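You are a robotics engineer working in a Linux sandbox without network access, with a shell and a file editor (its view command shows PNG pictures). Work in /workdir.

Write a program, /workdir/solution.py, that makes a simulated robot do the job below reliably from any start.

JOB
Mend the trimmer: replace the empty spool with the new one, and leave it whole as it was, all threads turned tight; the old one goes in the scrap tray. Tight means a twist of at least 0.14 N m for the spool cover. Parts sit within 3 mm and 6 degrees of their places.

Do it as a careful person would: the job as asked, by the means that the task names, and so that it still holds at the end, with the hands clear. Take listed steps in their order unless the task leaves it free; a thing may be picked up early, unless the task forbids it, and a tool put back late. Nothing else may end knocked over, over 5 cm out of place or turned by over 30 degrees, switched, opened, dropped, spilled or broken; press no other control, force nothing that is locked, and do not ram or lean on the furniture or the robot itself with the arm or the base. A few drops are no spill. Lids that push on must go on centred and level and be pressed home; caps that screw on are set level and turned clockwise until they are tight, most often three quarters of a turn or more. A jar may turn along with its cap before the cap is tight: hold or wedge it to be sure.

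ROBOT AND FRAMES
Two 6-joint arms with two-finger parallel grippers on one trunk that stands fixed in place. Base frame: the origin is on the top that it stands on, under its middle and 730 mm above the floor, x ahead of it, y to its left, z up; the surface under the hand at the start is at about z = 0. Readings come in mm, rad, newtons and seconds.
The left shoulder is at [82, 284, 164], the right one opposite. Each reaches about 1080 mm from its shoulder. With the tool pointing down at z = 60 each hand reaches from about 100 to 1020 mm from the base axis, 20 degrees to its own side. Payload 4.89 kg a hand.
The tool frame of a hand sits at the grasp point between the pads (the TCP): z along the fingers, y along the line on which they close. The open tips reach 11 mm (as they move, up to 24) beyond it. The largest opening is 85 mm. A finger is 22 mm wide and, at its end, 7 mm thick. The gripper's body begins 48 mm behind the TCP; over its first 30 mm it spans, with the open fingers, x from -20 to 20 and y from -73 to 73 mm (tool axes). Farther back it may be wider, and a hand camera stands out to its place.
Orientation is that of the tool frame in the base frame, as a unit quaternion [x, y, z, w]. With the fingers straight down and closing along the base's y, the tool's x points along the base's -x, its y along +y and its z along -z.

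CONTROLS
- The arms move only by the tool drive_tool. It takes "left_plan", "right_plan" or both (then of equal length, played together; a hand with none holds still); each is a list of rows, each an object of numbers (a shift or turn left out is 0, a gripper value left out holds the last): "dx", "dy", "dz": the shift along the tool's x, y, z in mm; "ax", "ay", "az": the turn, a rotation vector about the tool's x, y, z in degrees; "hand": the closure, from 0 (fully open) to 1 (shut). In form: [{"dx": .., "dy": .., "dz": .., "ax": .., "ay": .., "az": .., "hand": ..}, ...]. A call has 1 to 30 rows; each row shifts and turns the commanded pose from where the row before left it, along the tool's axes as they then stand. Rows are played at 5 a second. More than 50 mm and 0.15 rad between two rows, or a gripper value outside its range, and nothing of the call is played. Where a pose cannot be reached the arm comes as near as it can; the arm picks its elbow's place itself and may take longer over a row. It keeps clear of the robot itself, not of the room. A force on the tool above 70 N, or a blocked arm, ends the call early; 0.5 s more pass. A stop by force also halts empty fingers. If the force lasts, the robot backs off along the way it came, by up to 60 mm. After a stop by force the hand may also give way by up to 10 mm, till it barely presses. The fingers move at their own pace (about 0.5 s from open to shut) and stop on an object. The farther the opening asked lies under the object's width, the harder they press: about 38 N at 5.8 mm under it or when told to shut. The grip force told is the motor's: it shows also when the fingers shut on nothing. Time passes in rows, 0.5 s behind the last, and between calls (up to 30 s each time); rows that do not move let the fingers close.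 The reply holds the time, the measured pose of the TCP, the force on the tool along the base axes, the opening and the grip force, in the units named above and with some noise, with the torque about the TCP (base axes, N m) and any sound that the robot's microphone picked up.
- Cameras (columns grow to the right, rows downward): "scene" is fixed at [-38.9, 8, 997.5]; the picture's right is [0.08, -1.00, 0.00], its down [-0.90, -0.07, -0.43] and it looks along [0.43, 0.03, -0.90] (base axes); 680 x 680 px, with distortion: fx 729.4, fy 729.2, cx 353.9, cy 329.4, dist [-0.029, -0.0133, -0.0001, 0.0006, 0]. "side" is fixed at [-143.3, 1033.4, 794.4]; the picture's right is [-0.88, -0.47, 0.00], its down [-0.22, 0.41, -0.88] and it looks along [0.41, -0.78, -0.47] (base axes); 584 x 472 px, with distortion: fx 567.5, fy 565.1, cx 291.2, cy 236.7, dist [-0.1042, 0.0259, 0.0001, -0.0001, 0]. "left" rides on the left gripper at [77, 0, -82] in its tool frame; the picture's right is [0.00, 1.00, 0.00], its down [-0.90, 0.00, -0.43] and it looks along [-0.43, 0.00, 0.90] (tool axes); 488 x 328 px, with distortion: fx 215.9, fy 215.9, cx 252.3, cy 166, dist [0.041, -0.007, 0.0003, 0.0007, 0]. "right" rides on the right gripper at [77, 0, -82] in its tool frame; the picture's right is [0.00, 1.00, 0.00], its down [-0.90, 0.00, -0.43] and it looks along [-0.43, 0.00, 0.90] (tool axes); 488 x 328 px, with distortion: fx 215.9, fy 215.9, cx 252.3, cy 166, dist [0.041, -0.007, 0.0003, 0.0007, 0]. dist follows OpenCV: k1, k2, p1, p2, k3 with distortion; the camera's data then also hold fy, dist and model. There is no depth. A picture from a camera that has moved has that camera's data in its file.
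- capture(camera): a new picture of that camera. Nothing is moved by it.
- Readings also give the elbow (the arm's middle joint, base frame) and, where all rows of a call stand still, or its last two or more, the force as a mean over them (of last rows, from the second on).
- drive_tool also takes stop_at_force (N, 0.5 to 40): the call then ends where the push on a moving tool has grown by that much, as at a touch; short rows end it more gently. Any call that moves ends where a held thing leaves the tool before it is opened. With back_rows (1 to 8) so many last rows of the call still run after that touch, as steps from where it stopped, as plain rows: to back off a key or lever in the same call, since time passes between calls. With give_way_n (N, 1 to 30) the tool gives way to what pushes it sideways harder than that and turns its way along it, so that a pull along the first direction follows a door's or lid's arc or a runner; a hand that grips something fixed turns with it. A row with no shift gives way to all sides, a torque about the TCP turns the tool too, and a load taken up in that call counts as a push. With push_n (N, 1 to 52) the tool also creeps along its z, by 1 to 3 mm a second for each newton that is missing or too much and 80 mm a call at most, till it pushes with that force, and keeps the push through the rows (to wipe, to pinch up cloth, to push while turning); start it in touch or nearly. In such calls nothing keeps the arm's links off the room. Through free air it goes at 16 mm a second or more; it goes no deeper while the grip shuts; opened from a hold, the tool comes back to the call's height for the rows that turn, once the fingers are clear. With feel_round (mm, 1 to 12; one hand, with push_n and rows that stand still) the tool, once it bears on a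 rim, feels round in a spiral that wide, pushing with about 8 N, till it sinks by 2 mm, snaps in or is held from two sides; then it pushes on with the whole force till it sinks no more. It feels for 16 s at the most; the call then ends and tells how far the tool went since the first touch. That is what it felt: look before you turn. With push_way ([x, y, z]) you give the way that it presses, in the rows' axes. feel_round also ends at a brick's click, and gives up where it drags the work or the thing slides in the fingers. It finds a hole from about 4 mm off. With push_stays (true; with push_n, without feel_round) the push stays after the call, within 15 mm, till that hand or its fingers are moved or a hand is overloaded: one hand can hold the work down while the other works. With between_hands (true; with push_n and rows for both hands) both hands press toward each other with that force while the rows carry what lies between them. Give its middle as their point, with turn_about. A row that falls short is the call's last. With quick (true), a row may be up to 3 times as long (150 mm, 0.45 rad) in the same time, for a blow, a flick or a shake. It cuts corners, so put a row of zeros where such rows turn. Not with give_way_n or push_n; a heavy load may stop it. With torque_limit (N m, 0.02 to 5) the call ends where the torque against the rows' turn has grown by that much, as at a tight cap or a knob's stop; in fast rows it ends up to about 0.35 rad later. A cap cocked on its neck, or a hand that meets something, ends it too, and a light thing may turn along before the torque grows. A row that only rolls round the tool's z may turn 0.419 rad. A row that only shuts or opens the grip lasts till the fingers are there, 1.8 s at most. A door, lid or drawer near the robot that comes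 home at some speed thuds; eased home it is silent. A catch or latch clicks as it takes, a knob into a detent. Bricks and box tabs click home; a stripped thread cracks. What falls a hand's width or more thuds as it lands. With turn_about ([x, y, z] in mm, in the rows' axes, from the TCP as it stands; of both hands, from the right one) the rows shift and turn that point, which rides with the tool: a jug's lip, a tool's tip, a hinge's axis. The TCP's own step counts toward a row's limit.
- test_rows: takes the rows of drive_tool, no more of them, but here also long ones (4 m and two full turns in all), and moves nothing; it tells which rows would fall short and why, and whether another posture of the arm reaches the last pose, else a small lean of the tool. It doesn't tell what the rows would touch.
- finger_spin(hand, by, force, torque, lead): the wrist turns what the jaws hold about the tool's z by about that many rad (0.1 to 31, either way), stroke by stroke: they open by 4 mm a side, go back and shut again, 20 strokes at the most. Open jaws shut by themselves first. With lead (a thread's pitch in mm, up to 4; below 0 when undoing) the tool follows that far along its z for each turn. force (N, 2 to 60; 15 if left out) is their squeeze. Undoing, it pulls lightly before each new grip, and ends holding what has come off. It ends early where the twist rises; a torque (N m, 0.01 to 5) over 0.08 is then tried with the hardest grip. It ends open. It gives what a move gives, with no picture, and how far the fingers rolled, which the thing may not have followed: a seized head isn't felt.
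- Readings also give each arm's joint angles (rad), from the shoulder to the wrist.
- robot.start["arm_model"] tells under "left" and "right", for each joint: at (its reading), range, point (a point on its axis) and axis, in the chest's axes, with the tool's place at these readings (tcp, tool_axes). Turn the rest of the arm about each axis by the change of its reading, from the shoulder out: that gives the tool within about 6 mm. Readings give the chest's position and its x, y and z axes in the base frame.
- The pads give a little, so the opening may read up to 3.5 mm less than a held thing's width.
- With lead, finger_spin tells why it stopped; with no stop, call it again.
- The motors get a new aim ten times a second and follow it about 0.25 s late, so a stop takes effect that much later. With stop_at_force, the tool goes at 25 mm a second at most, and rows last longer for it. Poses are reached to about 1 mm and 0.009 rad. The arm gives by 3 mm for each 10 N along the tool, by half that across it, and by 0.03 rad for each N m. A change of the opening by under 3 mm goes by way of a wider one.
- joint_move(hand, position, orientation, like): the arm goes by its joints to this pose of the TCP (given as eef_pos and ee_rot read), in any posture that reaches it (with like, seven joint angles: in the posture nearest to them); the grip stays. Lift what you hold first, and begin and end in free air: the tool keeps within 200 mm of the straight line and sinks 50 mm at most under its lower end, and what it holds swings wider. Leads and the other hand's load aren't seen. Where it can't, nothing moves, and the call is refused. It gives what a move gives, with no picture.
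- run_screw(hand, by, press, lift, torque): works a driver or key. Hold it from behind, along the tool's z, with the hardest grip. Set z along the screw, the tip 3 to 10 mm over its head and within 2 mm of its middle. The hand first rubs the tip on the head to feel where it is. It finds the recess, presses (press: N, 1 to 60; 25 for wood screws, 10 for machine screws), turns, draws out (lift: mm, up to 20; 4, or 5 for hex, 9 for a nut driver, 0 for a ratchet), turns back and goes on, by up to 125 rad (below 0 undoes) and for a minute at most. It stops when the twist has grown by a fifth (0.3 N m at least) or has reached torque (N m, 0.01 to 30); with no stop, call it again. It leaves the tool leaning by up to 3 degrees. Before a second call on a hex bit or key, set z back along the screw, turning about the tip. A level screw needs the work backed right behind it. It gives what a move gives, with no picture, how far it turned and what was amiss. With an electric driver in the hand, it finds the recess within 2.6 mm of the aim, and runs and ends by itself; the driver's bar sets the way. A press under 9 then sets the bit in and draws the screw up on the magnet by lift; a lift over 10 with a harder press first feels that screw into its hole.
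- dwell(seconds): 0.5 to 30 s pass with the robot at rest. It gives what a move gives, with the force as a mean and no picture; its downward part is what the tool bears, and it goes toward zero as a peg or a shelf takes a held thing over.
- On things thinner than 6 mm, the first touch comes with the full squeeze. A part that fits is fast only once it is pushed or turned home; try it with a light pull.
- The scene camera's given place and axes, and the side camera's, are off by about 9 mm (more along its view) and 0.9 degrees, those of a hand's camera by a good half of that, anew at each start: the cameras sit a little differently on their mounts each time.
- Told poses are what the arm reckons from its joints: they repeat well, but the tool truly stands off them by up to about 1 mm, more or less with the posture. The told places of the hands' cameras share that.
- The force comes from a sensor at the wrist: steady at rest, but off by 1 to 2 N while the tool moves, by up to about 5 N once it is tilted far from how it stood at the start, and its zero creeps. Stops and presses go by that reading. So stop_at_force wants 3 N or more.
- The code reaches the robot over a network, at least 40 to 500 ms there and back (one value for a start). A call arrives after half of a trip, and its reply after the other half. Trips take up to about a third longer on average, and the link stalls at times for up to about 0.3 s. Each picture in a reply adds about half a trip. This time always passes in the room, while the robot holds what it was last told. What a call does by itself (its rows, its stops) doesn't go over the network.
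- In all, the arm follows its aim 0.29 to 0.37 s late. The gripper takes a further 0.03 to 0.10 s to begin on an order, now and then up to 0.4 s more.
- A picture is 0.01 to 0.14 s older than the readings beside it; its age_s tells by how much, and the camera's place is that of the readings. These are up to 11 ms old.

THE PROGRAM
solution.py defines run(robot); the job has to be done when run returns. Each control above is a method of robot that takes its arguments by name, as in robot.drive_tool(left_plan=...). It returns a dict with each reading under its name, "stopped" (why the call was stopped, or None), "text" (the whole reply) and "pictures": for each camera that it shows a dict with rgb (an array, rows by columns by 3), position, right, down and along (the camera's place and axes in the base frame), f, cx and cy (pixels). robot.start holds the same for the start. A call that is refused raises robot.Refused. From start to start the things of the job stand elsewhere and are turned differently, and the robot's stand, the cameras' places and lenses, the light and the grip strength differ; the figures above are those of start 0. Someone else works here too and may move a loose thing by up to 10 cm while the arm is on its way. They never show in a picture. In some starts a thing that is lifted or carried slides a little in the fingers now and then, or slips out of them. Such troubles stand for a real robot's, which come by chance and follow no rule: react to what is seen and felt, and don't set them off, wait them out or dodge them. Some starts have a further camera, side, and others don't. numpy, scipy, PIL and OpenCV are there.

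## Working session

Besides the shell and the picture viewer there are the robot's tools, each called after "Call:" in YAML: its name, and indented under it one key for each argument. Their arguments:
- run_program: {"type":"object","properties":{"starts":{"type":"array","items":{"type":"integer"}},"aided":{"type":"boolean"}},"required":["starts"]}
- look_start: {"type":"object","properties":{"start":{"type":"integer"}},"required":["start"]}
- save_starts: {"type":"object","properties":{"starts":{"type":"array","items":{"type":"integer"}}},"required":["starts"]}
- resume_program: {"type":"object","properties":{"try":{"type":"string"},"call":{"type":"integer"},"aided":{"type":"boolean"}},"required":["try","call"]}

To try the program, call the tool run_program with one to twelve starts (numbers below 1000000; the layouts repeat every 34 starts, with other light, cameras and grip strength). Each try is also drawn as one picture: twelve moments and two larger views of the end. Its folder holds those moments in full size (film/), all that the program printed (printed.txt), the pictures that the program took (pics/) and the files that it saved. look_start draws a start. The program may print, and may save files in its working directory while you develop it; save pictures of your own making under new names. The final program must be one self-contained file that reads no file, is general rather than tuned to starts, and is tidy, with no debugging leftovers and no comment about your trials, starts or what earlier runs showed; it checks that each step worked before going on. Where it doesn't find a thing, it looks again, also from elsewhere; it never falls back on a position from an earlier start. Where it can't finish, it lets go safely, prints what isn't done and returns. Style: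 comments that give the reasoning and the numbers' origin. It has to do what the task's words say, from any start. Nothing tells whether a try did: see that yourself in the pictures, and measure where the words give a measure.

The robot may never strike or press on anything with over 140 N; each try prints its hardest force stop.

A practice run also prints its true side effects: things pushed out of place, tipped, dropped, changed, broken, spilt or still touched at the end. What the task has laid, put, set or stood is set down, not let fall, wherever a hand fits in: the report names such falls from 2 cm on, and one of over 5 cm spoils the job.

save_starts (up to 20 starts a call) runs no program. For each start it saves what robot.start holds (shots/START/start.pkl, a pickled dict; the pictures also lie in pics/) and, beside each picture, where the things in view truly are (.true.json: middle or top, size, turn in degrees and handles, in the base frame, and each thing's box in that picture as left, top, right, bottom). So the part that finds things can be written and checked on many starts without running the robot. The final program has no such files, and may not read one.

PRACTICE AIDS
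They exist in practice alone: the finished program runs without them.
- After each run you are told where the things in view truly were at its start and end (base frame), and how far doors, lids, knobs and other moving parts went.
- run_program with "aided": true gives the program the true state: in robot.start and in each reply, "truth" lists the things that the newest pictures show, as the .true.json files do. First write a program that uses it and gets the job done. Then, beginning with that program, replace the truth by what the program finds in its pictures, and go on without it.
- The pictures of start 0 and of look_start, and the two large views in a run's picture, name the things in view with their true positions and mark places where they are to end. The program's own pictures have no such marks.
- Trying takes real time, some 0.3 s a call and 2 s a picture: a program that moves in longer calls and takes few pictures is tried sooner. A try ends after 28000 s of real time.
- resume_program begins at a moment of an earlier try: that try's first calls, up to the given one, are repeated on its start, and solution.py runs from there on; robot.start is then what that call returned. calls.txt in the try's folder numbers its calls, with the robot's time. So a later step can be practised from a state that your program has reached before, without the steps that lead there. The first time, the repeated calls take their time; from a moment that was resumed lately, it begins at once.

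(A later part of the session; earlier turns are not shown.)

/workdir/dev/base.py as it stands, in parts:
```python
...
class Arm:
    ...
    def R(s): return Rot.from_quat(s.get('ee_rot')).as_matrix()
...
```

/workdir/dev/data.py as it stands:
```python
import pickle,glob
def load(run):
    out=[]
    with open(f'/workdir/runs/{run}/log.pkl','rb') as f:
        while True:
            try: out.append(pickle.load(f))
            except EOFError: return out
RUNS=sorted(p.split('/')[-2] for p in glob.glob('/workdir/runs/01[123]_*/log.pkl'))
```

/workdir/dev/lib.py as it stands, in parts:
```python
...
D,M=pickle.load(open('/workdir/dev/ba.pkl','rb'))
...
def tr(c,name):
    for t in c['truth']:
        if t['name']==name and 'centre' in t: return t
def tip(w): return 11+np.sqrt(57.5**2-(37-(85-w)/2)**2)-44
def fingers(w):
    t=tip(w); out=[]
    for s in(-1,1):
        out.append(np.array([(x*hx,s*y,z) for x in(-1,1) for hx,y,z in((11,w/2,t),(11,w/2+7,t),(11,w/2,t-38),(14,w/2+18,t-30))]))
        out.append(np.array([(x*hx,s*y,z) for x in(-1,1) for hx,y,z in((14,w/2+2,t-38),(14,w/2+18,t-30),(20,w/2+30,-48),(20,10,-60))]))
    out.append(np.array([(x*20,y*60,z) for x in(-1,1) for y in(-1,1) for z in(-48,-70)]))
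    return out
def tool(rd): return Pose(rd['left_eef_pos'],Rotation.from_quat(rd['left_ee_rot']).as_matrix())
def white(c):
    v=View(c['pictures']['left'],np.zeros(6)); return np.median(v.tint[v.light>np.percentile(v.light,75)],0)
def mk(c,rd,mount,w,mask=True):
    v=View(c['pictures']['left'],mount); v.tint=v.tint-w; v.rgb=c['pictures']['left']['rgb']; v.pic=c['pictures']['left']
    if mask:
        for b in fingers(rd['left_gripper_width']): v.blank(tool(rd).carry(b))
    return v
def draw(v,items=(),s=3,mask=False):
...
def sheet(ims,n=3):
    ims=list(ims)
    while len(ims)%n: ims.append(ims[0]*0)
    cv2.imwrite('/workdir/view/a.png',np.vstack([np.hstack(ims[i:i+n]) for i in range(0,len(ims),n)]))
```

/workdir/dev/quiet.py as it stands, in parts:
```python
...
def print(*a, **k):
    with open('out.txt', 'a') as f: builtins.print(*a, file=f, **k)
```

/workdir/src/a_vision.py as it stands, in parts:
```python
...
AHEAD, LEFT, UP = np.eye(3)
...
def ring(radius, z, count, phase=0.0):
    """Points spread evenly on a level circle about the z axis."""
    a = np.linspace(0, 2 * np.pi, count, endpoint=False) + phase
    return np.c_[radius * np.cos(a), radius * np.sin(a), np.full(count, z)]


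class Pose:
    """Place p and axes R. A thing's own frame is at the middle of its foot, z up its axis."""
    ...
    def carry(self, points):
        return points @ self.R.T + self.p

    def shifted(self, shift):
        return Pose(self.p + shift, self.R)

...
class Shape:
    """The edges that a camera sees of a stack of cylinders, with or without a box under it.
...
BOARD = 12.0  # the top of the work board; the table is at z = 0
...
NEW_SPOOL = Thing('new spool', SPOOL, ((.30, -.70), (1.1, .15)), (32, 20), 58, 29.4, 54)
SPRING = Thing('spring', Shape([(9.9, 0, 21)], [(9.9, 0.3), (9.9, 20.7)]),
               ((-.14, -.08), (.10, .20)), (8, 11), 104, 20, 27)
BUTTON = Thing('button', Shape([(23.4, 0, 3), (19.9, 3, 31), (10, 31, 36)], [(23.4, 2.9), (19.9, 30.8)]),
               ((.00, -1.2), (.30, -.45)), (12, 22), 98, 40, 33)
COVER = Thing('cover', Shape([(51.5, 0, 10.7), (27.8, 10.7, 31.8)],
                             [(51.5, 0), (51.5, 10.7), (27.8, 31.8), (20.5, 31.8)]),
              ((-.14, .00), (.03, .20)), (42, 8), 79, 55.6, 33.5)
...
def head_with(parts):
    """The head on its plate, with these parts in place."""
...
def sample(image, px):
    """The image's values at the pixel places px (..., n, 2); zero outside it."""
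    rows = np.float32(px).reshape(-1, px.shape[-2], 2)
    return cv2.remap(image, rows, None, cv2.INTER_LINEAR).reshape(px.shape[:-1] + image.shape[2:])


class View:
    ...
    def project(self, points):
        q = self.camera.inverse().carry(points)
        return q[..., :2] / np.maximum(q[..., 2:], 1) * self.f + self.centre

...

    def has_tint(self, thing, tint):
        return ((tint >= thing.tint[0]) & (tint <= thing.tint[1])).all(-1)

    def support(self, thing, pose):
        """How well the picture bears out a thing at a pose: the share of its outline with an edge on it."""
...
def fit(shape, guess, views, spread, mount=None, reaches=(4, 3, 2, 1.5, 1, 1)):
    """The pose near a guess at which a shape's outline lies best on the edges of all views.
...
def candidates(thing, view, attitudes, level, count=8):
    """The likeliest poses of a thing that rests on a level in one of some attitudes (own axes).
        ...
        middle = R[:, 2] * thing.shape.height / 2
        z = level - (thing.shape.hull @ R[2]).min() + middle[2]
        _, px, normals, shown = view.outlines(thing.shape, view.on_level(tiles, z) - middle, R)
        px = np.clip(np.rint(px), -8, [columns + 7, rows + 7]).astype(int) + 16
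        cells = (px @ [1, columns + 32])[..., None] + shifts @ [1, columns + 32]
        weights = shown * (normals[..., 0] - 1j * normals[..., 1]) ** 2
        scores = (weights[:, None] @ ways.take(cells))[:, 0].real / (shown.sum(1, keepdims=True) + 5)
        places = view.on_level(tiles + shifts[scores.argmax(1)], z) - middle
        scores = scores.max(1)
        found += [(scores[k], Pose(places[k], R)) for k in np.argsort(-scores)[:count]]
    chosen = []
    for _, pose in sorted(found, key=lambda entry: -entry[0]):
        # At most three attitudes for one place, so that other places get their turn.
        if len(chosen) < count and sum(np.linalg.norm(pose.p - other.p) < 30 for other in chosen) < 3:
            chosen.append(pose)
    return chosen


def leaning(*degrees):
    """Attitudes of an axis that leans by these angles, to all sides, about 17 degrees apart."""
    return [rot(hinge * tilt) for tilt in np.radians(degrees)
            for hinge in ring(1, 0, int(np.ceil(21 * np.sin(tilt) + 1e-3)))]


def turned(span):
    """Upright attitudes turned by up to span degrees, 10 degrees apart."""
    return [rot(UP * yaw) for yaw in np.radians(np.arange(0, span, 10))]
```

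View /workdir/view/a.png

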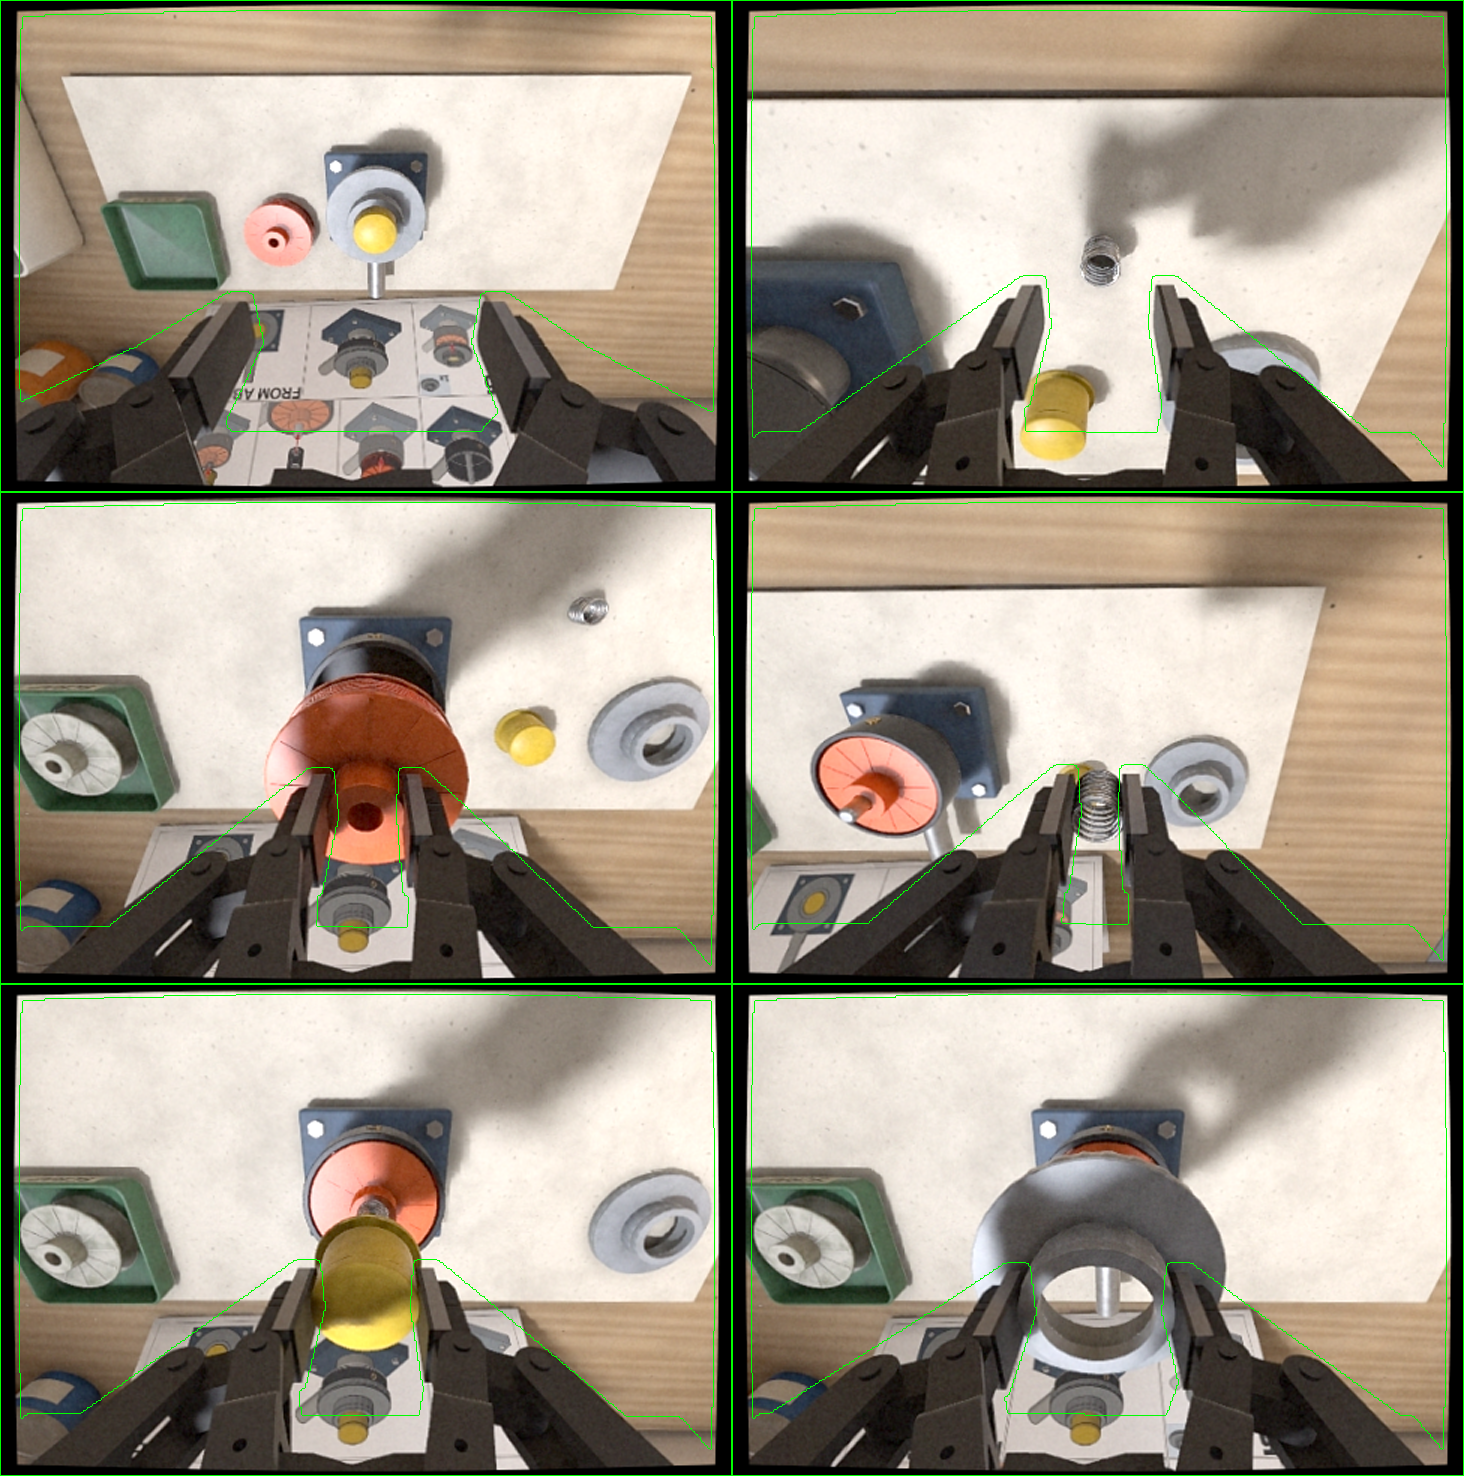

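```bash
cd /workdir/dev; python - <<'E'
s=open('lib.py').read()
a=s.index('def fingers'); b=s.index('def tool')
s=s[:a]+'''def fingers(w):
    t=tip(w)
    return [np.array([(x*hx,s*(w/2+y),z) for x in(-1,1) for hx,y,z in((10,0,t),(10,7,t),(11,0,t-38),(20,-3,-48),(20,28,-48),(20,28,-70),(20,-20,-70))]) for s in (-1,1)]
'''+s[b:]
open('lib.py','w').write(s)
E
cat > t6.py <<'E'
from lib import *
WHOLE=head_with([BUTTON,COVER])
def best(thing,v,att,level,spread,count=8):
    out=[]
    for g in candidates(thing,v,att,level,count):
        p=fit(thing.shape,g,[v],spread); out.append((v.support(thing,p),p))
    return sorted(out,key=lambda e:-e[0])
def calibrate(head,vs):
    A=[];b=[]
    for v in vs:
        p=max((fit(WHOLE.shape,head.shifted(s),[v],(8,8,10,0,0,.03),reaches=(8,6,4,3,2,1.5)) for s in [0,*ring(8,0,5)]),key=lambda p:v.support(WHOLE,p))
        A.append(np.c_[np.eye(3)[:,:2],-v.told.R]); b.append(p.p-UP*BOARD)
    x=np.linalg.lstsq(np.vstack(A),np.hstack(b),rcond=None)[0]
    mount=np.r_[x[2:],0,0,0]
    pose=fit(WHOLE.shape,Pose([*x[:2],BOARD],head.R),vs,(3,3,0,0,0,.03),mount)
    return pose,mount
if __name__=='__main__':
  MM={}
  for r in RUNS:
    L=[l for l in load(r) if 'left' in l[1]['pictures']]; w=white(L[0][1]); t0=time.time()
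    v=mk(L[0][1],L[0][2],np.zeros(6),w); h=tr(L[0][1],'trimmer head')['centre']; hp=np.r_[h[0]-35,h[1],12]
    o=best(WHOLE,v,turned(180),BOARD,(5,5,8,0,0,.1)); t1=time.time()
    false=[s for s,p in o if np.linalg.norm(p.p-hp)>30]
    vs=[mk(c,rd,np.zeros(6),w) for t,c,rd in L if t=='calib']
    pose,m=calibrate(o[0][1],vs); MM[r]=m
    print(r[4:].ljust(8),'%.2f'%o[0][0],o[0][1].p-hp,'%.0f'%np.degrees(np.arctan2(o[0][1].R[1,0],o[0][1].R[0,0])),'false %.2f'%max(false+[0]),'|',pose.p[:2]-hp[:2],(m-M[r])[:3],np.degrees(m-M[r])[3:],np.array([v.support(WHOLE,pose) for v in vs]),'%.1f %.1f'%(t1-t0,time.time()-t1))
  pickle.dump(MM,open('mm.pkl','wb'))
E
python t6.py
```

```text
start1   0.60 [-0.87 -1.71 -0.14] 1 false 0.27 | [ 0.15 -0.51] [-1.21  0.5   0.73] [ 0.08  0.2  -0.29] [0.65 0.62 0.67 0.63] 3.1 0.5
start4   0.69 [-0.46 -5.4   2.33] -180 false 0.34 | [0.7  0.47] [0.46 0.23 0.55] [-0.12 -0.06  0.13] [0.71 0.64 0.78 0.69] 1.9 0.4
start8   0.64 [-5.15  0.75  1.31] 1 false 0.33 | [-0.33  0.3 ] [ 0.68 -0.6   0.56] [-0.06 -0.16  0.12] [0.67 0.65 0.73 0.68] 2.2 0.5
start10  0.68 [-3.29  2.15  7.78] 1 false 0.31 | [-0.09 -0.02] [-0.87 -0.71  0.29] [-0.17  0.27 -0.24] [0.72 0.7  0.73 0.66] 2.1 0.5
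start11  0.62 [-7.75 -2.22  6.23] 0 false 0.30 | [0.24 0.81] [0.06 0.59 0.67] [0.08 0.16 0.06] [0.68 0.65 0.69 0.68] 2.1 0.4
start2   0.68 [2.82 0.09 1.67] -0 false 0.32 | [ 0.49 -0.26] [-0.13  0.28  0.06] [-0.04 -0.01 -0.2 ] [0.72 0.67 0.75 0.7 ] 2.0 0.4
start3   0.55 [5.57 0.81 4.25] -0 false 0.30 | [-0.73  0.08] [ 0.2  -0.65  0.55] [ 0.04 -0.07  0.16] [0.57 0.53 0.6  0.54] 2.1 0.5
start5   0.70 [ 1.38 -2.15 -3.46] -1 false 0.34 | [ 0.5  -0.06] [ 0.67  0.06 -0.19] [-0.1  -0.21  0.28] [0.76 0.7  0.78 0.74] 1.9 0.4
start6   0.66 [-1.66 -4.3   0.06] -0 false 0.32 | [-0.35  0.38] [0.7  0.04 0.17] [ 0.05 -0.13  0.38] [0.71 0.66 0.73 0.67] 1.7 0.4
start7   0.62 [ 0.64  5.48 -9.15] 0 false 0.31 | [-0.56  0.25] [0.39 0.09 0.09] [ 0.09 -0.12  0.36] [0.64 0.59 0.66 0.64] 2.0 0.4
start9   0.61 [  7.52  -8.79 -19.1 ] 1 false 0.30 | [-0.56 -0.65] [-0.76  0.47 -0.12] [ 0.15  0.06 -0.28] [0.68 0.6  0.69 0.68] 2.7 0.4
start12  0.67 [-0.86 -3.31 -6.96] -0 false 0.33 | [-0.12  1.47] [0.65 0.27 0.52] [ 0.08  0.21 -0.2 ] [0.73 0.68 0.72 0.73] 2.0 0.4
start13  0.64 [-6.26  0.54  4.26] -1 false 0.28 | [0.48 0.93] [ 0.92 -0.36  0.27] [-0.15 -0.02  0.31] [0.7  0.64 0.71 0.68] 1.8 0.4
start14  0.65 [ 1.18 -4.39 -4.78] 0 false 0.26 | [-0.61 -0.45] [-0.37 -0.31 -0.29] [-0.   -0.    0.12] [0.71 0.66 0.72 0.68] 1.7 0.4
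start15  0.64 [-2.41  3.11  6.43] 2 false 0.30 | [ 0.36 -0.32] [-0.04 -0.09  0.06] [-0.06  0.01 -0.27] [0.69 0.64 0.72 0.69] 1.7 0.4
start16  0.59 [-1.48  5.06 -6.1 ] -0 false 0.31 | [-0.36  0.33] [ 0.01 -0.48  0.18] [-0.04  0.06 -0.05] [0.68 0.63 0.68 0.64] 1.8 0.5
start17  0.59 [ 4.46 -0.03 -6.19] 1 false 0.28 | [0.42 0.21] [0.28 0.67 0.68] [ 0.08  0.02 -0.32] [0.66 0.62 0.67 0.64] 1.8 0.4
start18  0.64 [ 0.22 -5.6   2.31] 3 false 0.32 | [-0.18 -0.62] [-0.03 -0.31 -0.13] [-0.02 -0.09 -0.56] [0.7  0.64 0.71 0.68] 1.8 0.4
start19  0.63 [-3.34 -1.36  4.96] 1 false 0.30 | [-0.41  0.21] [-0.33 -0.8   0.14] [-0.12  0.2  -0.27] [0.69 0.66 0.73 0.68] 1.5 0.4
start20  0.62 [-3.96 -1.33  3.31] -0 false 0.30 | [-0.4   0.78] [ 1.02 -0.16  0.61] [ 0.06 -0.08  0.33] [0.69 0.63 0.72 0.67] 1.9 0.4
start21  0.69 [ 0.97 -0.63  4.44] 1 false 0.34 | [-0.13  0.77] [ 0.66 -0.24  0.12] [-0.03  0.03 -0.18] [0.75 0.69 0.77 0.68] 1.9 0.4
start22  0.64 [-5.99  0.31 -4.56] -1 false 0.31 | [0.01 0.21] [ 0.5  -0.28  0.07] [-0.05 -0.1   0.09] [0.69 0.63 0.73 0.67] 1.4 0.3
start23  0.65 [ 2.82  3.67 -9.27] 1 false 0.31 | [-0.35  0.47] [ 0.67 -0.52  0.68] [-0.07 -0.09  0.14] [0.72 0.68 0.73 0.63] 1.6 0.4
```

```bash
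cd /workdir/dev; cat > t7.py <<'E'
from t6 import *
MM=pickle.load(open('mm.pkl','rb'))
from collections import defaultdict
R=defaultdict(list)
for r in RUNS[int(sys.argv[1])::2]:
    L=[l for l in load(r) if 'left' in l[1]['pictures']]; w=white(L[0][1])
    for t,c,rd in L:
        for n,th in NAMES.items():
            q=tr(c,n)
            if not q or q['foot_top_z'][0]>20: continue
            if not (t in('far '+n,'near '+n,'lost '+n) or (t=='wide' and n!='empty spool') or (t=='survey' and n in('new spool','scrap tray'))): continue
            v=mk(c,rd,MM[r],w); ctr=np.array(q['centre'])
            px=v.project(ctr[None])[0]
            if not(25<px[0]<460 and 20<px[1]<190): continue
            t0=time.time()
            o=best(th,v,turned(90) if th is TRAY else leaning(0,13),BOARD if th is TRAY else 6,(5,5,5,.02,.02,.1) if th is TRAY else (5,5,5,.1,.1,0))
            dt=time.time()-t0
            mid=lambda p:p.p+p.axis*HALF[n]
            true=[(s,p) for s,p in o if np.linalg.norm(mid(p)-ctr)<20]; false=[s for s,p in o if np.linalg.norm(mid(p)-ctr)>=20]
            s,p=true[0] if true else (0,Pose(ctr*np.nan))
            R[n,t.split()[0]].append([s,max(false+[0]),*(mid(p)-ctr),np.degrees(p.tilt)-q['tilt'],dt])
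            if s<max(false+[0.3])+.05: print(r,t,n,px,np.array(R[n,t.split()[0]][-1]))
for k in sorted(R):
    a=np.array(R[k]); print(k,len(a),'true',np.percentile(a[:,0],[0,10,50]),'false',np.percentile(a[:,1],[50,100]),'err mean',np.nanmean(a[:,2:6],0),'max',np.nanmax(abs(a[:,2:6]),0),'t %.1f'%a[:,6].mean())
E
(OMP_NUM_THREADS=1 python t7.py 0 > o0.txt &  OMP_NUM_THREADS=1 python t7.py 1 > o1.txt; wait); cat o0.txt o1.txt
```

```text
012_start3 far coil spring coil spring [254.4  136.24] [0.   0.59  nan  nan  nan 0.   0.08]
012_start6 far coil spring coil spring [248.86 128.5 ] [0.   0.    nan  nan  nan 0.   0.08]
013_start13 wide coil spring [363.87  82.63] [0.   0.61  nan  nan  nan 0.   0.09]
013_start15 wide coil spring [221.45  87.12] [ 0.63  0.63 -5.77  9.21 -6.34  3.4   0.08]
013_start15 wide coil spring [364.29  88.26] [0.   0.67  nan  nan  nan 0.   0.09]
013_start15 far coil spring coil spring [256.   128.18] [ 0.52  0.52 -5.61  7.57 -4.59 11.01  0.08]
013_start17 wide coil spring [220.35  91.7 ] [ 0.27  0.64  2.76 -3.01 -4.15 13.48  0.08]
013_start17 wide coil spring [356.63  90.09] [0.   0.64  nan  nan  nan 0.   0.1 ]
013_start19 wide coil spring [218.46  88.68] [ 0.5   0.62  4.2  -3.65 -5.79  2.89  0.1 ]
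013_start19 wide coil spring [360.47  90.7 ] [0.   0.54  nan  nan  nan 0.   0.11]
013_start23 wide coil spring [223.84  90.27] [ 0.61  0.7   0.34 -1.01 -4.59 11.05  0.11]
013_start23 wide coil spring [359.81  90.03] [0.   0.64  nan  nan  nan 0.   0.12]
013_start23 far coil spring coil spring [255.72 129.66] [0.   0.51  nan  nan  nan 0.   0.1 ]
('bump button', 'far') 12 true [0.7  0.71 0.75] false [0. 0.] err mean [-1.23  0.32  0.8   5.38] max [2.14 1.6  2.31 7.13] t 0.1
('bump button', 'near') 14 true [0.65 0.7  0.76] false [0.   0.25] err mean [ 0.48  0.22 -1.32  1.72] max [1.43 1.   2.67 2.84] t 0.0
('bump button', 'wide') 18 true [0.56 0.62 0.76] false [0.   0.65] err mean [ 2.52  3.17 -6.54  1.8 ] max [ 5.41 10.36  8.    3.36] t 0.1
('coil spring', 'far') 12 true [0.   0.   0.53] false [0.   0.59] err mean [ 2.8   0.88 -4.55  9.49] max [ 8.45  8.3   6.53 15.28] t 0.1
('coil spring', 'near') 11 true [0.56 0.57 0.63] false [0.3  0.41] err mean [ 2.72 -0.17 -4.98  6.09] max [3.94 1.39 6.34 9.68] t 0.1
('coil spring', 'wide') 12 true [0.   0.   0.39] false [0.63 0.7 ] err mean [ 0.49  1.4  -4.87  5.5 ] max [ 5.77  9.21  6.34 13.48] t 0.1
('new spool', 'far') 13 true [0.7  0.76 0.82] false [0.19 0.32] err mean [-0.14 -0.01 -0.64 -0.12] max [1.21 0.87 2.78 3.12] t 0.1
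('new spool', 'lost') 1 true [0.76 0.76 0.76] false [0.18 0.18] err mean [ 0.94 -0.92 -3.76  1.6 ] max [0.94 0.92 3.76 1.6 ] t 0.1
('new spool', 'near') 13 true [0.73 0.77 0.84] false [0.2  0.26] err mean [-0.    0.06 -0.64  0.02] max [0.78 1.06 1.39 1.33] t 0.1
('new spool', 'survey') 12 true [0.71 0.74 0.81] false [0.32 0.58] err mean [ 0.12 -0.05 -0.91  0.61] max [1.67 3.52 4.58 3.93] t 0.1
('new spool', 'wide') 13 true [0.66 0.76 0.82] false [0.31 0.44] err mean [ 0.32 -1.15 -2.32  0.38] max [1.3  4.69 6.84 0.89] t 0.1
('scrap tray', 'survey') 12 true [0.67 0.73 0.78] false [0.44 0.53] err mean [ 1.2  -2.14 -2.77  0.44] max [3.37 4.01 5.17 0.85] t 0.1
('scrap tray', 'wide') 12 true [0.67 0.69 0.77] false [0.52 0.56] err mean [ 1.51 -1.29 -1.61  0.3 ] max [4.96 5.1  5.59 1.01] t 0.1
('spool cover', 'far') 12 true [0.57 0.61 0.72] false [0.34 0.41] err mean [ 0.94  0.39 -2.76  1.34] max [2.13 1.2  3.8  1.8 ] t 0.2
('spool cover', 'near') 14 true [0.43 0.45 0.66] false [0.   0.25] err mean [ 0.71  0.27 -0.16  2.71] max [10.1   2.44  3.7  10.85] t 0.1
('spool cover', 'wide') 12 true [0.7  0.72 0.74] false [0.52 0.57] err mean [ 1.87  2.67 -4.85  1.01] max [4.63 4.77 6.17 1.68] t 0.2
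012_start7 far coil spring coil spring [256.38 128.57] [0.   0.    nan  nan  nan 0.   0.08]
013_start12 wide coil spring [354.81  87.89] [0.   0.7   nan  nan  nan 0.   0.08]
013_start14 wide coil spring [357.83  91.69] [0.   0.67  nan  nan  nan 0.   0.09]
013_start16 wide coil spring [223.74  88.36] [ 0.51  0.69  0.95 -3.48 -5.7   2.85  0.08]
013_start16 wide coil spring [360.71  86.98] [0.   0.62  nan  nan  nan 0.   0.09]
013_start16 far coil spring coil spring [256.18 126.79] [0.   0.    nan  nan  nan 0.   0.08]
013_start18 wide coil spring [218.08  89.29] [ 0.57  0.55  0.75  0.02 -4.51 11.92  0.09]
013_start18 wide coil spring [358.82  90.09] [0.   0.63  nan  nan  nan 0.   0.09]
013_start20 wide coil spring [217.9   88.55] [0.   0.55  nan  nan  nan 0.   0.14]
013_start20 wide coil spring [359.7   88.59] [0.   0.62  nan  nan  nan 0.   0.13]
013_start22 wide coil spring [359.78  84.09] [0.   0.56  nan  nan  nan 0.   0.11]
('bump button', 'far') 11 true [0.66 0.66 0.74] false [0.   0.36] err mean [-1.15  0.17  0.27  5.72] max [ 2.54  1.34  2.24 10.7 ] t 0.1
('bump button', 'near') 11 true [0.64 0.65 0.76] false [0.  0.4] err mean [ 0.63  0.22 -1.25  2.05] max [1.5  1.29 3.19 3.38] t 0.0
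('bump button', 'wide') 18 true [0.59 0.62 0.75] false [0.31 0.6 ] err mean [ 2.06  3.27 -6.58  1.95] max [ 4.86 10.6   8.07  3.61] t 0.1
('coil spring', 'far') 11 true [0.   0.   0.55] false [0. 0.] err mean [ 2.2  -0.59 -5.28  7.94] max [ 6.15  6.49  7.07 15.55] t 0.1
('coil spring', 'near') 11 true [0.56 0.58 0.67] false [0.34 0.42] err mean [ 2.73 -0.15 -4.98  8.26] max [ 4.14  1.21  7.27 11.37] t 0.1
('coil spring', 'wide') 12 true [0. 0. 0.] false [0.59 0.7 ] err mean [ 0.01  0.91 -5.41  2.93] max [ 6.06  9.97  6.12 11.92] t 0.1
('new spool', 'far') 12 true [0.71 0.75 0.84] false [0.2  0.38] err mean [ 0.07  0.11 -0.97 -0.05] max [1.21 1.64 4.55 2.09] t 0.1
('new spool', 'lost') 1 true [0.91 0.91 0.91] false [0.18 0.18] err mean [ 0.13 -0.34  0.82  0.47] max [0.13 0.34 0.82 0.47] t 0.1
('new spool', 'near') 14 true [0.72 0.74 0.81] false [0.2  0.26] err mean [ 0.1   0.1  -0.24  0.26] max [0.92 1.36 1.   1.47] t 0.1
('new spool', 'survey') 11 true [0.71 0.77 0.84] false [0.33 0.39] err mean [-0.01 -0.1  -1.91  0.26] max [1.85 2.29 5.41 2.22] t 0.1
('new spool', 'wide') 14 true [0.68 0.73 0.82] false [0.24 0.44] err mean [-0.03  0.33 -0.71 -0.03] max [4.16 6.3  7.34 2.46] t 0.1
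('scrap tray', 'survey') 11 true [0.71 0.77 0.81] false [0.5  0.58] err mean [ 0.67 -2.16 -2.35  0.37] max [5.3  4.08 6.78 0.77] t 0.1
('scrap tray', 'wide') 12 true [0.53 0.71 0.76] false [0.5  0.57] err mean [ 0.48 -0.42 -0.32  0.21] max [9.25 2.96 4.04 0.82] t 0.1
('spool cover', 'far') 11 true [0.64 0.7  0.73] false [0.36 0.44] err mean [ 0.75  0.13 -2.24  1.62] max [1.73 1.29 3.32 2.56] t 0.2
('spool cover', 'near') 12 true [0.42 0.44 0.66] false [0.   0.23] err mean [-0.06  0.67  0.37  3.5 ] max [ 2.    5.15  5.39 12.1 ] t 0.1
('spool cover', 'wide') 12 true [0.65 0.66 0.73] false [0.52 0.59] err mean [ 1.48  2.29 -4.51  1.  ] max [3.32 4.99 6.02 2.04] t 0.2
```

```bash
cd /workdir/dev; cat > t8.py <<'E'
from t6 import *
MM=pickle.load(open('mm.pkl','rb'))
ims=[]
for r in ['012_start3','012_start6','012_start7','013_start16','013_start23','013_start15','013_start20','011_start1','013_start22']:
    L=[l for l in load(r) if 'left' in l[1]['pictures']]; w=white(L[0][1])
    for tag in ('far coil spring','near coil spring','hand coil spring over'):
        t,c,rd=[l for l in L if l[0]==tag][-1]
        v=mk(c,rd,MM[r],w); q=tr(c,'coil spring'); P=Pose(np.r_[q['centre'][:2],q['centre'][2]-11]); x,y=np.int32(v.project(np.array([q['centre']]))[0])
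        s=5; h=24 if 'far' in tag else 32
        im=draw(v,[(SPRING.shape,P)],s=s)[(y-h)*s:(y+h)*s,(x-h)*s:(x+h)*s]; im=cv2.resize(im,(240,240),interpolation=cv2.INTER_AREA)
        cv2.putText(im,r[4:]+' %.2f'%v.support(SPRING,P),(3,14),0,.45,(0,255,255)); ims.append(im)
sheet(ims,6)
E
python t8.py
```

```text
(no output)
```

View /workdir/view/a.png

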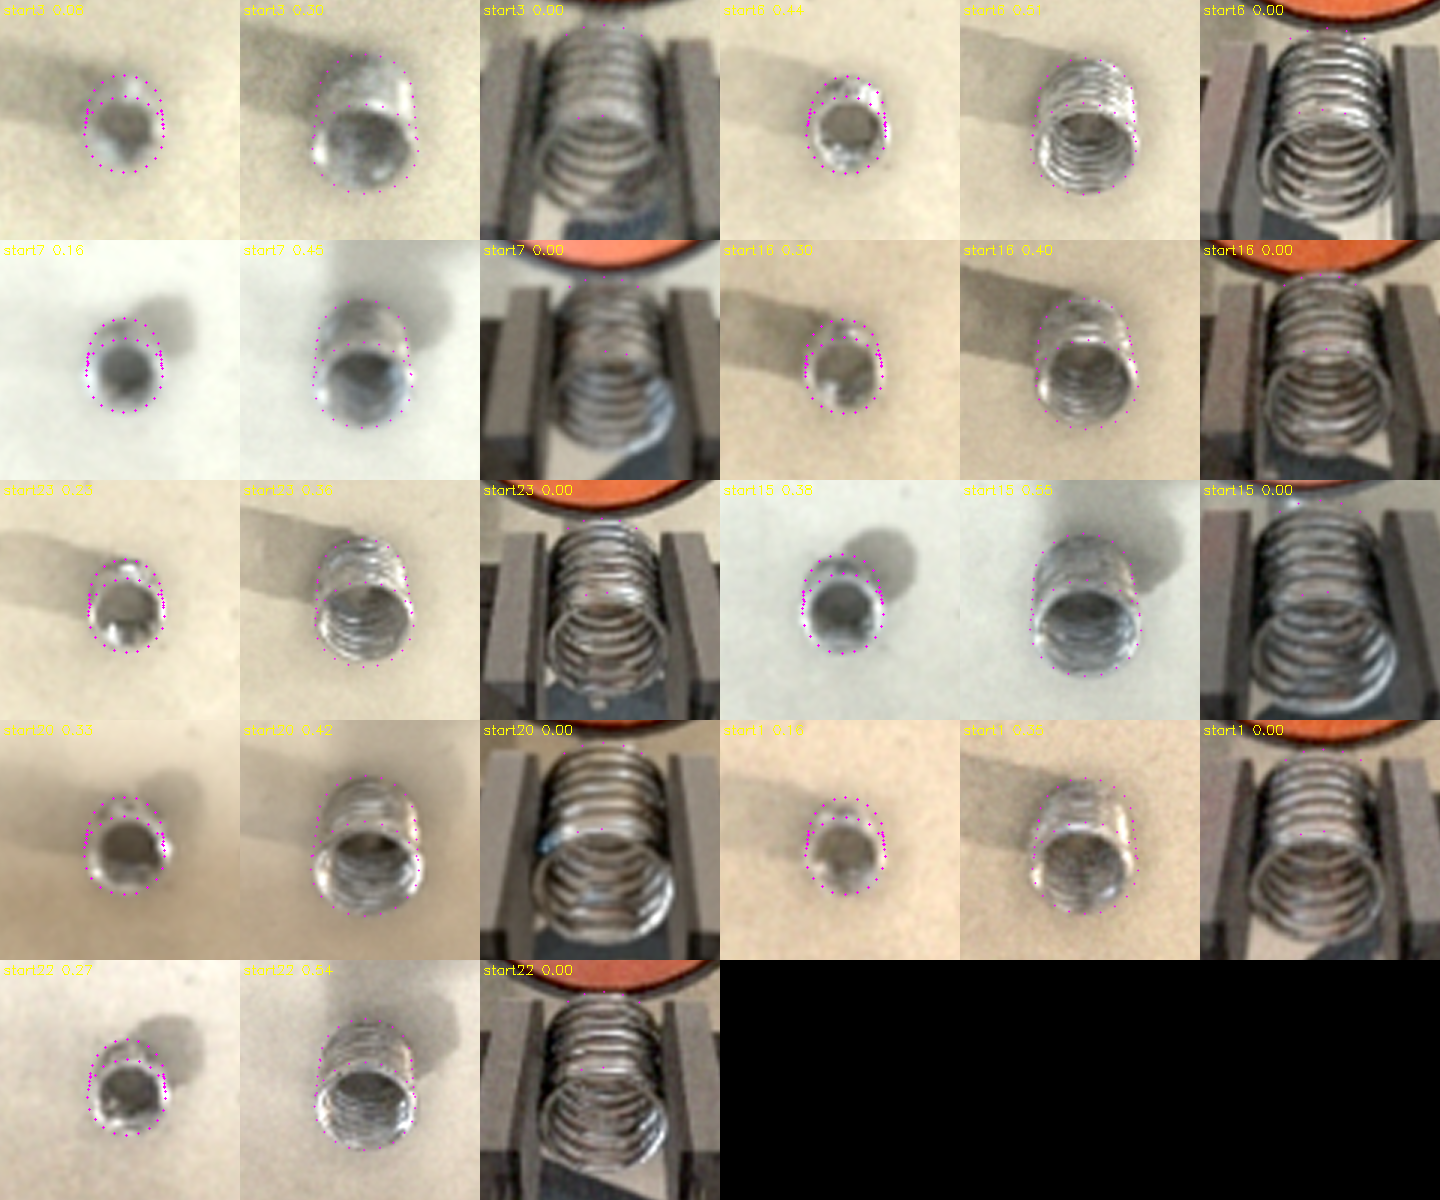

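```bash
cd /workdir/dev; python - <<'E'
s=open('../src/a_vision.py').read()
s=s.replace("Shape([(9.9, 0, 21)], [(9.9, 0.3), (9.9, 20.7)])","Shape([(9.9, 0, 20)], [(9.7, 0.8), (9.9, 20.5), (7.6, 21)])")
s=s.replace('''    def has_tint(''','''    def clear_around(self, shape, middles):
        """How plain the ground is (0 to 1) just around a shape whose middle is at each of these places."""
        halo = ring(np.hypot(shape.radius, shape.height / 2) + 6, 0, 24) @ self.camera.R.T
        slope = sample(self.slope, self.project(middles[:, None] + halo))
        return 1 - np.mean(slope ** 2 / (slope ** 2 + (2 * self.faint) ** 2), 1)

    def has_tint(''')
s=s.replace('''        scores = scores.max(1)
''','''        scores = scores.max(1) * view.clear_around(thing.shape, places + middle) ** 2
''')
open('../src/a_vision.py','w').write(s)
s=open('t6.py').read()
s=s.replace("out.append((v.support(thing,p),p))","out.append((v.support(thing,p)*v.clear_around(thing.shape,p.carry(UP[None]*thing.shape.height/2))[0],p))")
open('t6.py','w').write(s)
E
(OMP_NUM_THREADS=1 python t7.py 0 > o0.txt &  OMP_NUM_THREADS=1 python t7.py 1 > o1.txt; wait); cat o0.txt o1.txt
```

```text
012_start3 far coil spring coil spring [254.4  136.24] [ 0.34  0.22 -1.11 -2.39 -4.   13.16  0.21]
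012_start3 near spool cover spool cover [251.33 187.25] [ 0.3   0.   -3.95 -0.35  3.94 10.05  0.22]
012_start9 far coil spring coil spring [247.47 130.66] [ 0.34  0.2   1.78 -1.27 -6.52  0.78  0.12]
013_start13 wide new spool [ 39.01 137.97] [ 0.34  0.25  0.19 -4.69 -6.84  0.28  0.09]
013_start17 wide coil spring [220.35  91.7 ] [ 0.33  0.35  2.58 -3.24 -4.21 12.94  0.12]
013_start21 wide bump button [446.1  154.79] [ 0.39  0.37  1.97 10.36 -6.35  0.57  0.06]
('bump button', 'far') 12 true [0.65 0.66 0.68] false [0. 0.] err mean [-1.23  0.32  0.8   5.38] max [2.14 1.6  2.31 7.13] t 0.1
('bump button', 'near') 14 true [0.61 0.65 0.71] false [0.   0.21] err mean [ 0.59  0.29 -1.41  2.22] max [1.43 1.53 2.94 7.84] t 0.1
('bump button', 'wide') 18 true [0.37 0.4  0.67] false [0.   0.51] err mean [ 2.31  3.31 -6.11  2.36] max [ 5.41 10.36  7.61 10.59] t 0.1
('coil spring', 'far') 12 true [0.34 0.34 0.43] false [0.23 0.35] err mean [ 1.45 -0.12 -4.97  8.82] max [ 4.19  2.82  6.53 13.96] t 0.1
('coil spring', 'near') 11 true [0.44 0.45 0.53] false [0.17 0.24] err mean [ 1.66  0.32 -4.5   1.79] max [2.7  1.03 6.39 3.9 ] t 0.1
('coil spring', 'wide') 12 true [0.33 0.41 0.47] false [0.36 0.46] err mean [ 0.61  1.22 -4.67  8.91] max [ 3.43  3.24  6.07 13.57] t 0.1
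('new spool', 'far') 13 true [0.55 0.59 0.69] false [0.15 0.2 ] err mean [-0.24  0.   -0.35 -0.1 ] max [1.21 0.87 2.14 3.12] t 0.1
('new spool', 'lost') 1 true [0.54 0.54 0.54] false [0.15 0.15] err mean [ 0.94 -0.92 -3.76  1.6 ] max [0.94 0.92 3.76 1.6 ] t 0.1
('new spool', 'near') 13 true [0.54 0.55 0.63] false [0.16 0.2 ] err mean [-0.06  0.05 -0.56  0.02] max [0.78 1.06 1.39 1.33] t 0.1
('new spool', 'survey') 12 true [0.42 0.49 0.54] false [0.16 0.38] err mean [ 0.07  0.25 -0.28  0.73] max [1.67 3.52 2.72 3.93] t 0.1
('new spool', 'wide') 13 true [0.34 0.47 0.58] false [0.22 0.3 ] err mean [ 0.23 -0.87 -1.51  0.58] max [1.32 4.69 6.84 1.78] t 0.1
('scrap tray', 'survey') 12 true [0.58 0.6  0.64] false [0.33 0.43] err mean [ 1.2  -2.14 -2.77  0.44] max [3.37 4.01 5.17 0.85] t 0.1
('scrap tray', 'wide') 12 true [0.59 0.59 0.63] false [0.36 0.44] err mean [ 0.61 -1.23 -1.51  0.3 ] max [8.63 4.61 5.59 1.01] t 0.1
('spool cover', 'far') 12 true [0.4  0.44 0.51] false [0.19 0.23] err mean [-1.21  0.53  2.01  4.67] max [4.27 2.84 6.82 8.77] t 0.2
('spool cover', 'near') 14 true [0.3  0.35 0.38] false [0.   0.22] err mean [-1.33  0.86  2.58  8.35] max [ 6.45  9.43  4.43 11.88] t 0.1
('spool cover', 'wide') 12 true [0.43 0.51 0.54] false [0.26 0.34] err mean [-0.8   0.65  0.15  2.58] max [5.62 4.63 8.18 9.98] t 0.2
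011_start4 survey new spool [149.88  39.71] [ 0.42  0.39  0.72 -0.54 -3.11 -0.51  0.09]
012_start5 near spool cover spool cover [248.45 172.84] [ 0.35  0.   -4.38  1.25  5.11 12.17  0.21]
012_start7 far coil spring coil spring [256.38 128.57] [ 0.28  0.24 -1.93  2.02 -5.04 12.64  0.15]
013_start12 wide new spool [ 51.26 151.65] [ 0.32  0.    4.16 -5.63 -7.34  0.29  0.07]
013_start16 near spool cover spool cover [258.86 174.01] [ 0.33  0.   -2.22 -0.95  1.94  7.14  0.17]
013_start18 wide coil spring [358.82  90.09] [ 0.45  0.45 -0.74  1.02 -6.07  1.8   0.11]
013_start22 wide coil spring [359.78  84.09] [ 0.44  0.42  1.06  1.24 -3.9  10.76  0.13]
('bump button', 'far') 11 true [0.62 0.62 0.67] false [0.  0.2] err mean [-1.04  0.2  -0.03  5.72] max [ 2.54  1.34  4.86 10.7 ] t 0.1
('bump button', 'near') 11 true [0.6  0.61 0.74] false [0.   0.25] err mean [ 0.63  0.22 -1.25  2.05] max [1.5  1.29 3.19 3.38] t 0.1
('bump button', 'wide') 18 true [0.38 0.42 0.64] false [0.08 0.48] err mean [ 1.71  3.33 -5.92  2.78] max [ 5.55 11.19  8.1  10.78] t 0.1
('coil spring', 'far') 11 true [0.28 0.41 0.45] false [0.23 0.39] err mean [ 1.7   0.59 -5.46  6.38] max [ 3.01  2.42  6.66 13.39] t 0.1
('coil spring', 'near') 11 true [0.44 0.45 0.52] false [0.19 0.22] err mean [ 1.77  0.08 -3.22  5.6 ] max [ 3.72  1.04  7.56 15.82] t 0.1
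('coil spring', 'wide') 12 true [0.36 0.39 0.45] false [0.37 0.45] err mean [ 0.54  1.02 -4.2  11.4 ] max [ 2.41  4.21  6.07 13.57] t 0.1
('new spool', 'far') 12 true [0.52 0.59 0.69] false [0.16 0.29] err mean [ 0.01  0.12 -0.83  0.03] max [1.12 1.69 4.55 2.09] t 0.1
('new spool', 'lost') 1 true [0.71 0.71 0.71] false [0.16 0.16] err mean [ 0.13 -0.34  0.82  0.47] max [0.13 0.34 0.82 0.47] t 0.1
('new spool', 'near') 14 true [0.52 0.53 0.63] false [0.17 0.22] err mean [ 0.11  0.1  -0.26  0.25] max [0.92 1.36 1.   1.47] t 0.1
('new spool', 'survey') 11 true [0.42 0.42 0.47] false [0.16 0.39] err mean [-0.26  0.43 -0.35  0.72] max [1.72 2.75 3.59 2.98] t 0.1
('new spool', 'wide') 14 true [0.32 0.5  0.58] false [0.2  0.26] err mean [-0.22  0.52  0.1   0.49] max [4.16 6.3  7.34 2.82] t 0.1
('scrap tray', 'survey') 11 true [0.58 0.64 0.65] false [0.34 0.42] err mean [ 0.58 -2.06 -2.2   0.32] max [4.5  4.08 5.45 0.86] t 0.1
('scrap tray', 'wide') 12 true [0.42 0.56 0.62] false [0.35 0.41] err mean [-1.83 -0.35 -0.19  0.23] max [9.25 2.96 3.95 0.98] t 0.1
('spool cover', 'far') 11 true [0.45 0.48 0.52] false [0.19 0.33] err mean [-1.5   1.24  2.31  5.15] max [ 4.58  6.22  9.69 11.73] t 0.2
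('spool cover', 'near') 12 true [0.33 0.35 0.38] false [0.   0.18] err mean [-2.67  0.92  2.78  8.44] max [ 4.38  5.16  5.11 13.68] t 0.2
('spool cover', 'wide') 12 true [0.41 0.47 0.53] false [0.25 0.4 ] err mean [-2.52 -0.35  2.3   4.58] max [ 8.97  4.89  8.17 16.07] t 0.2
```

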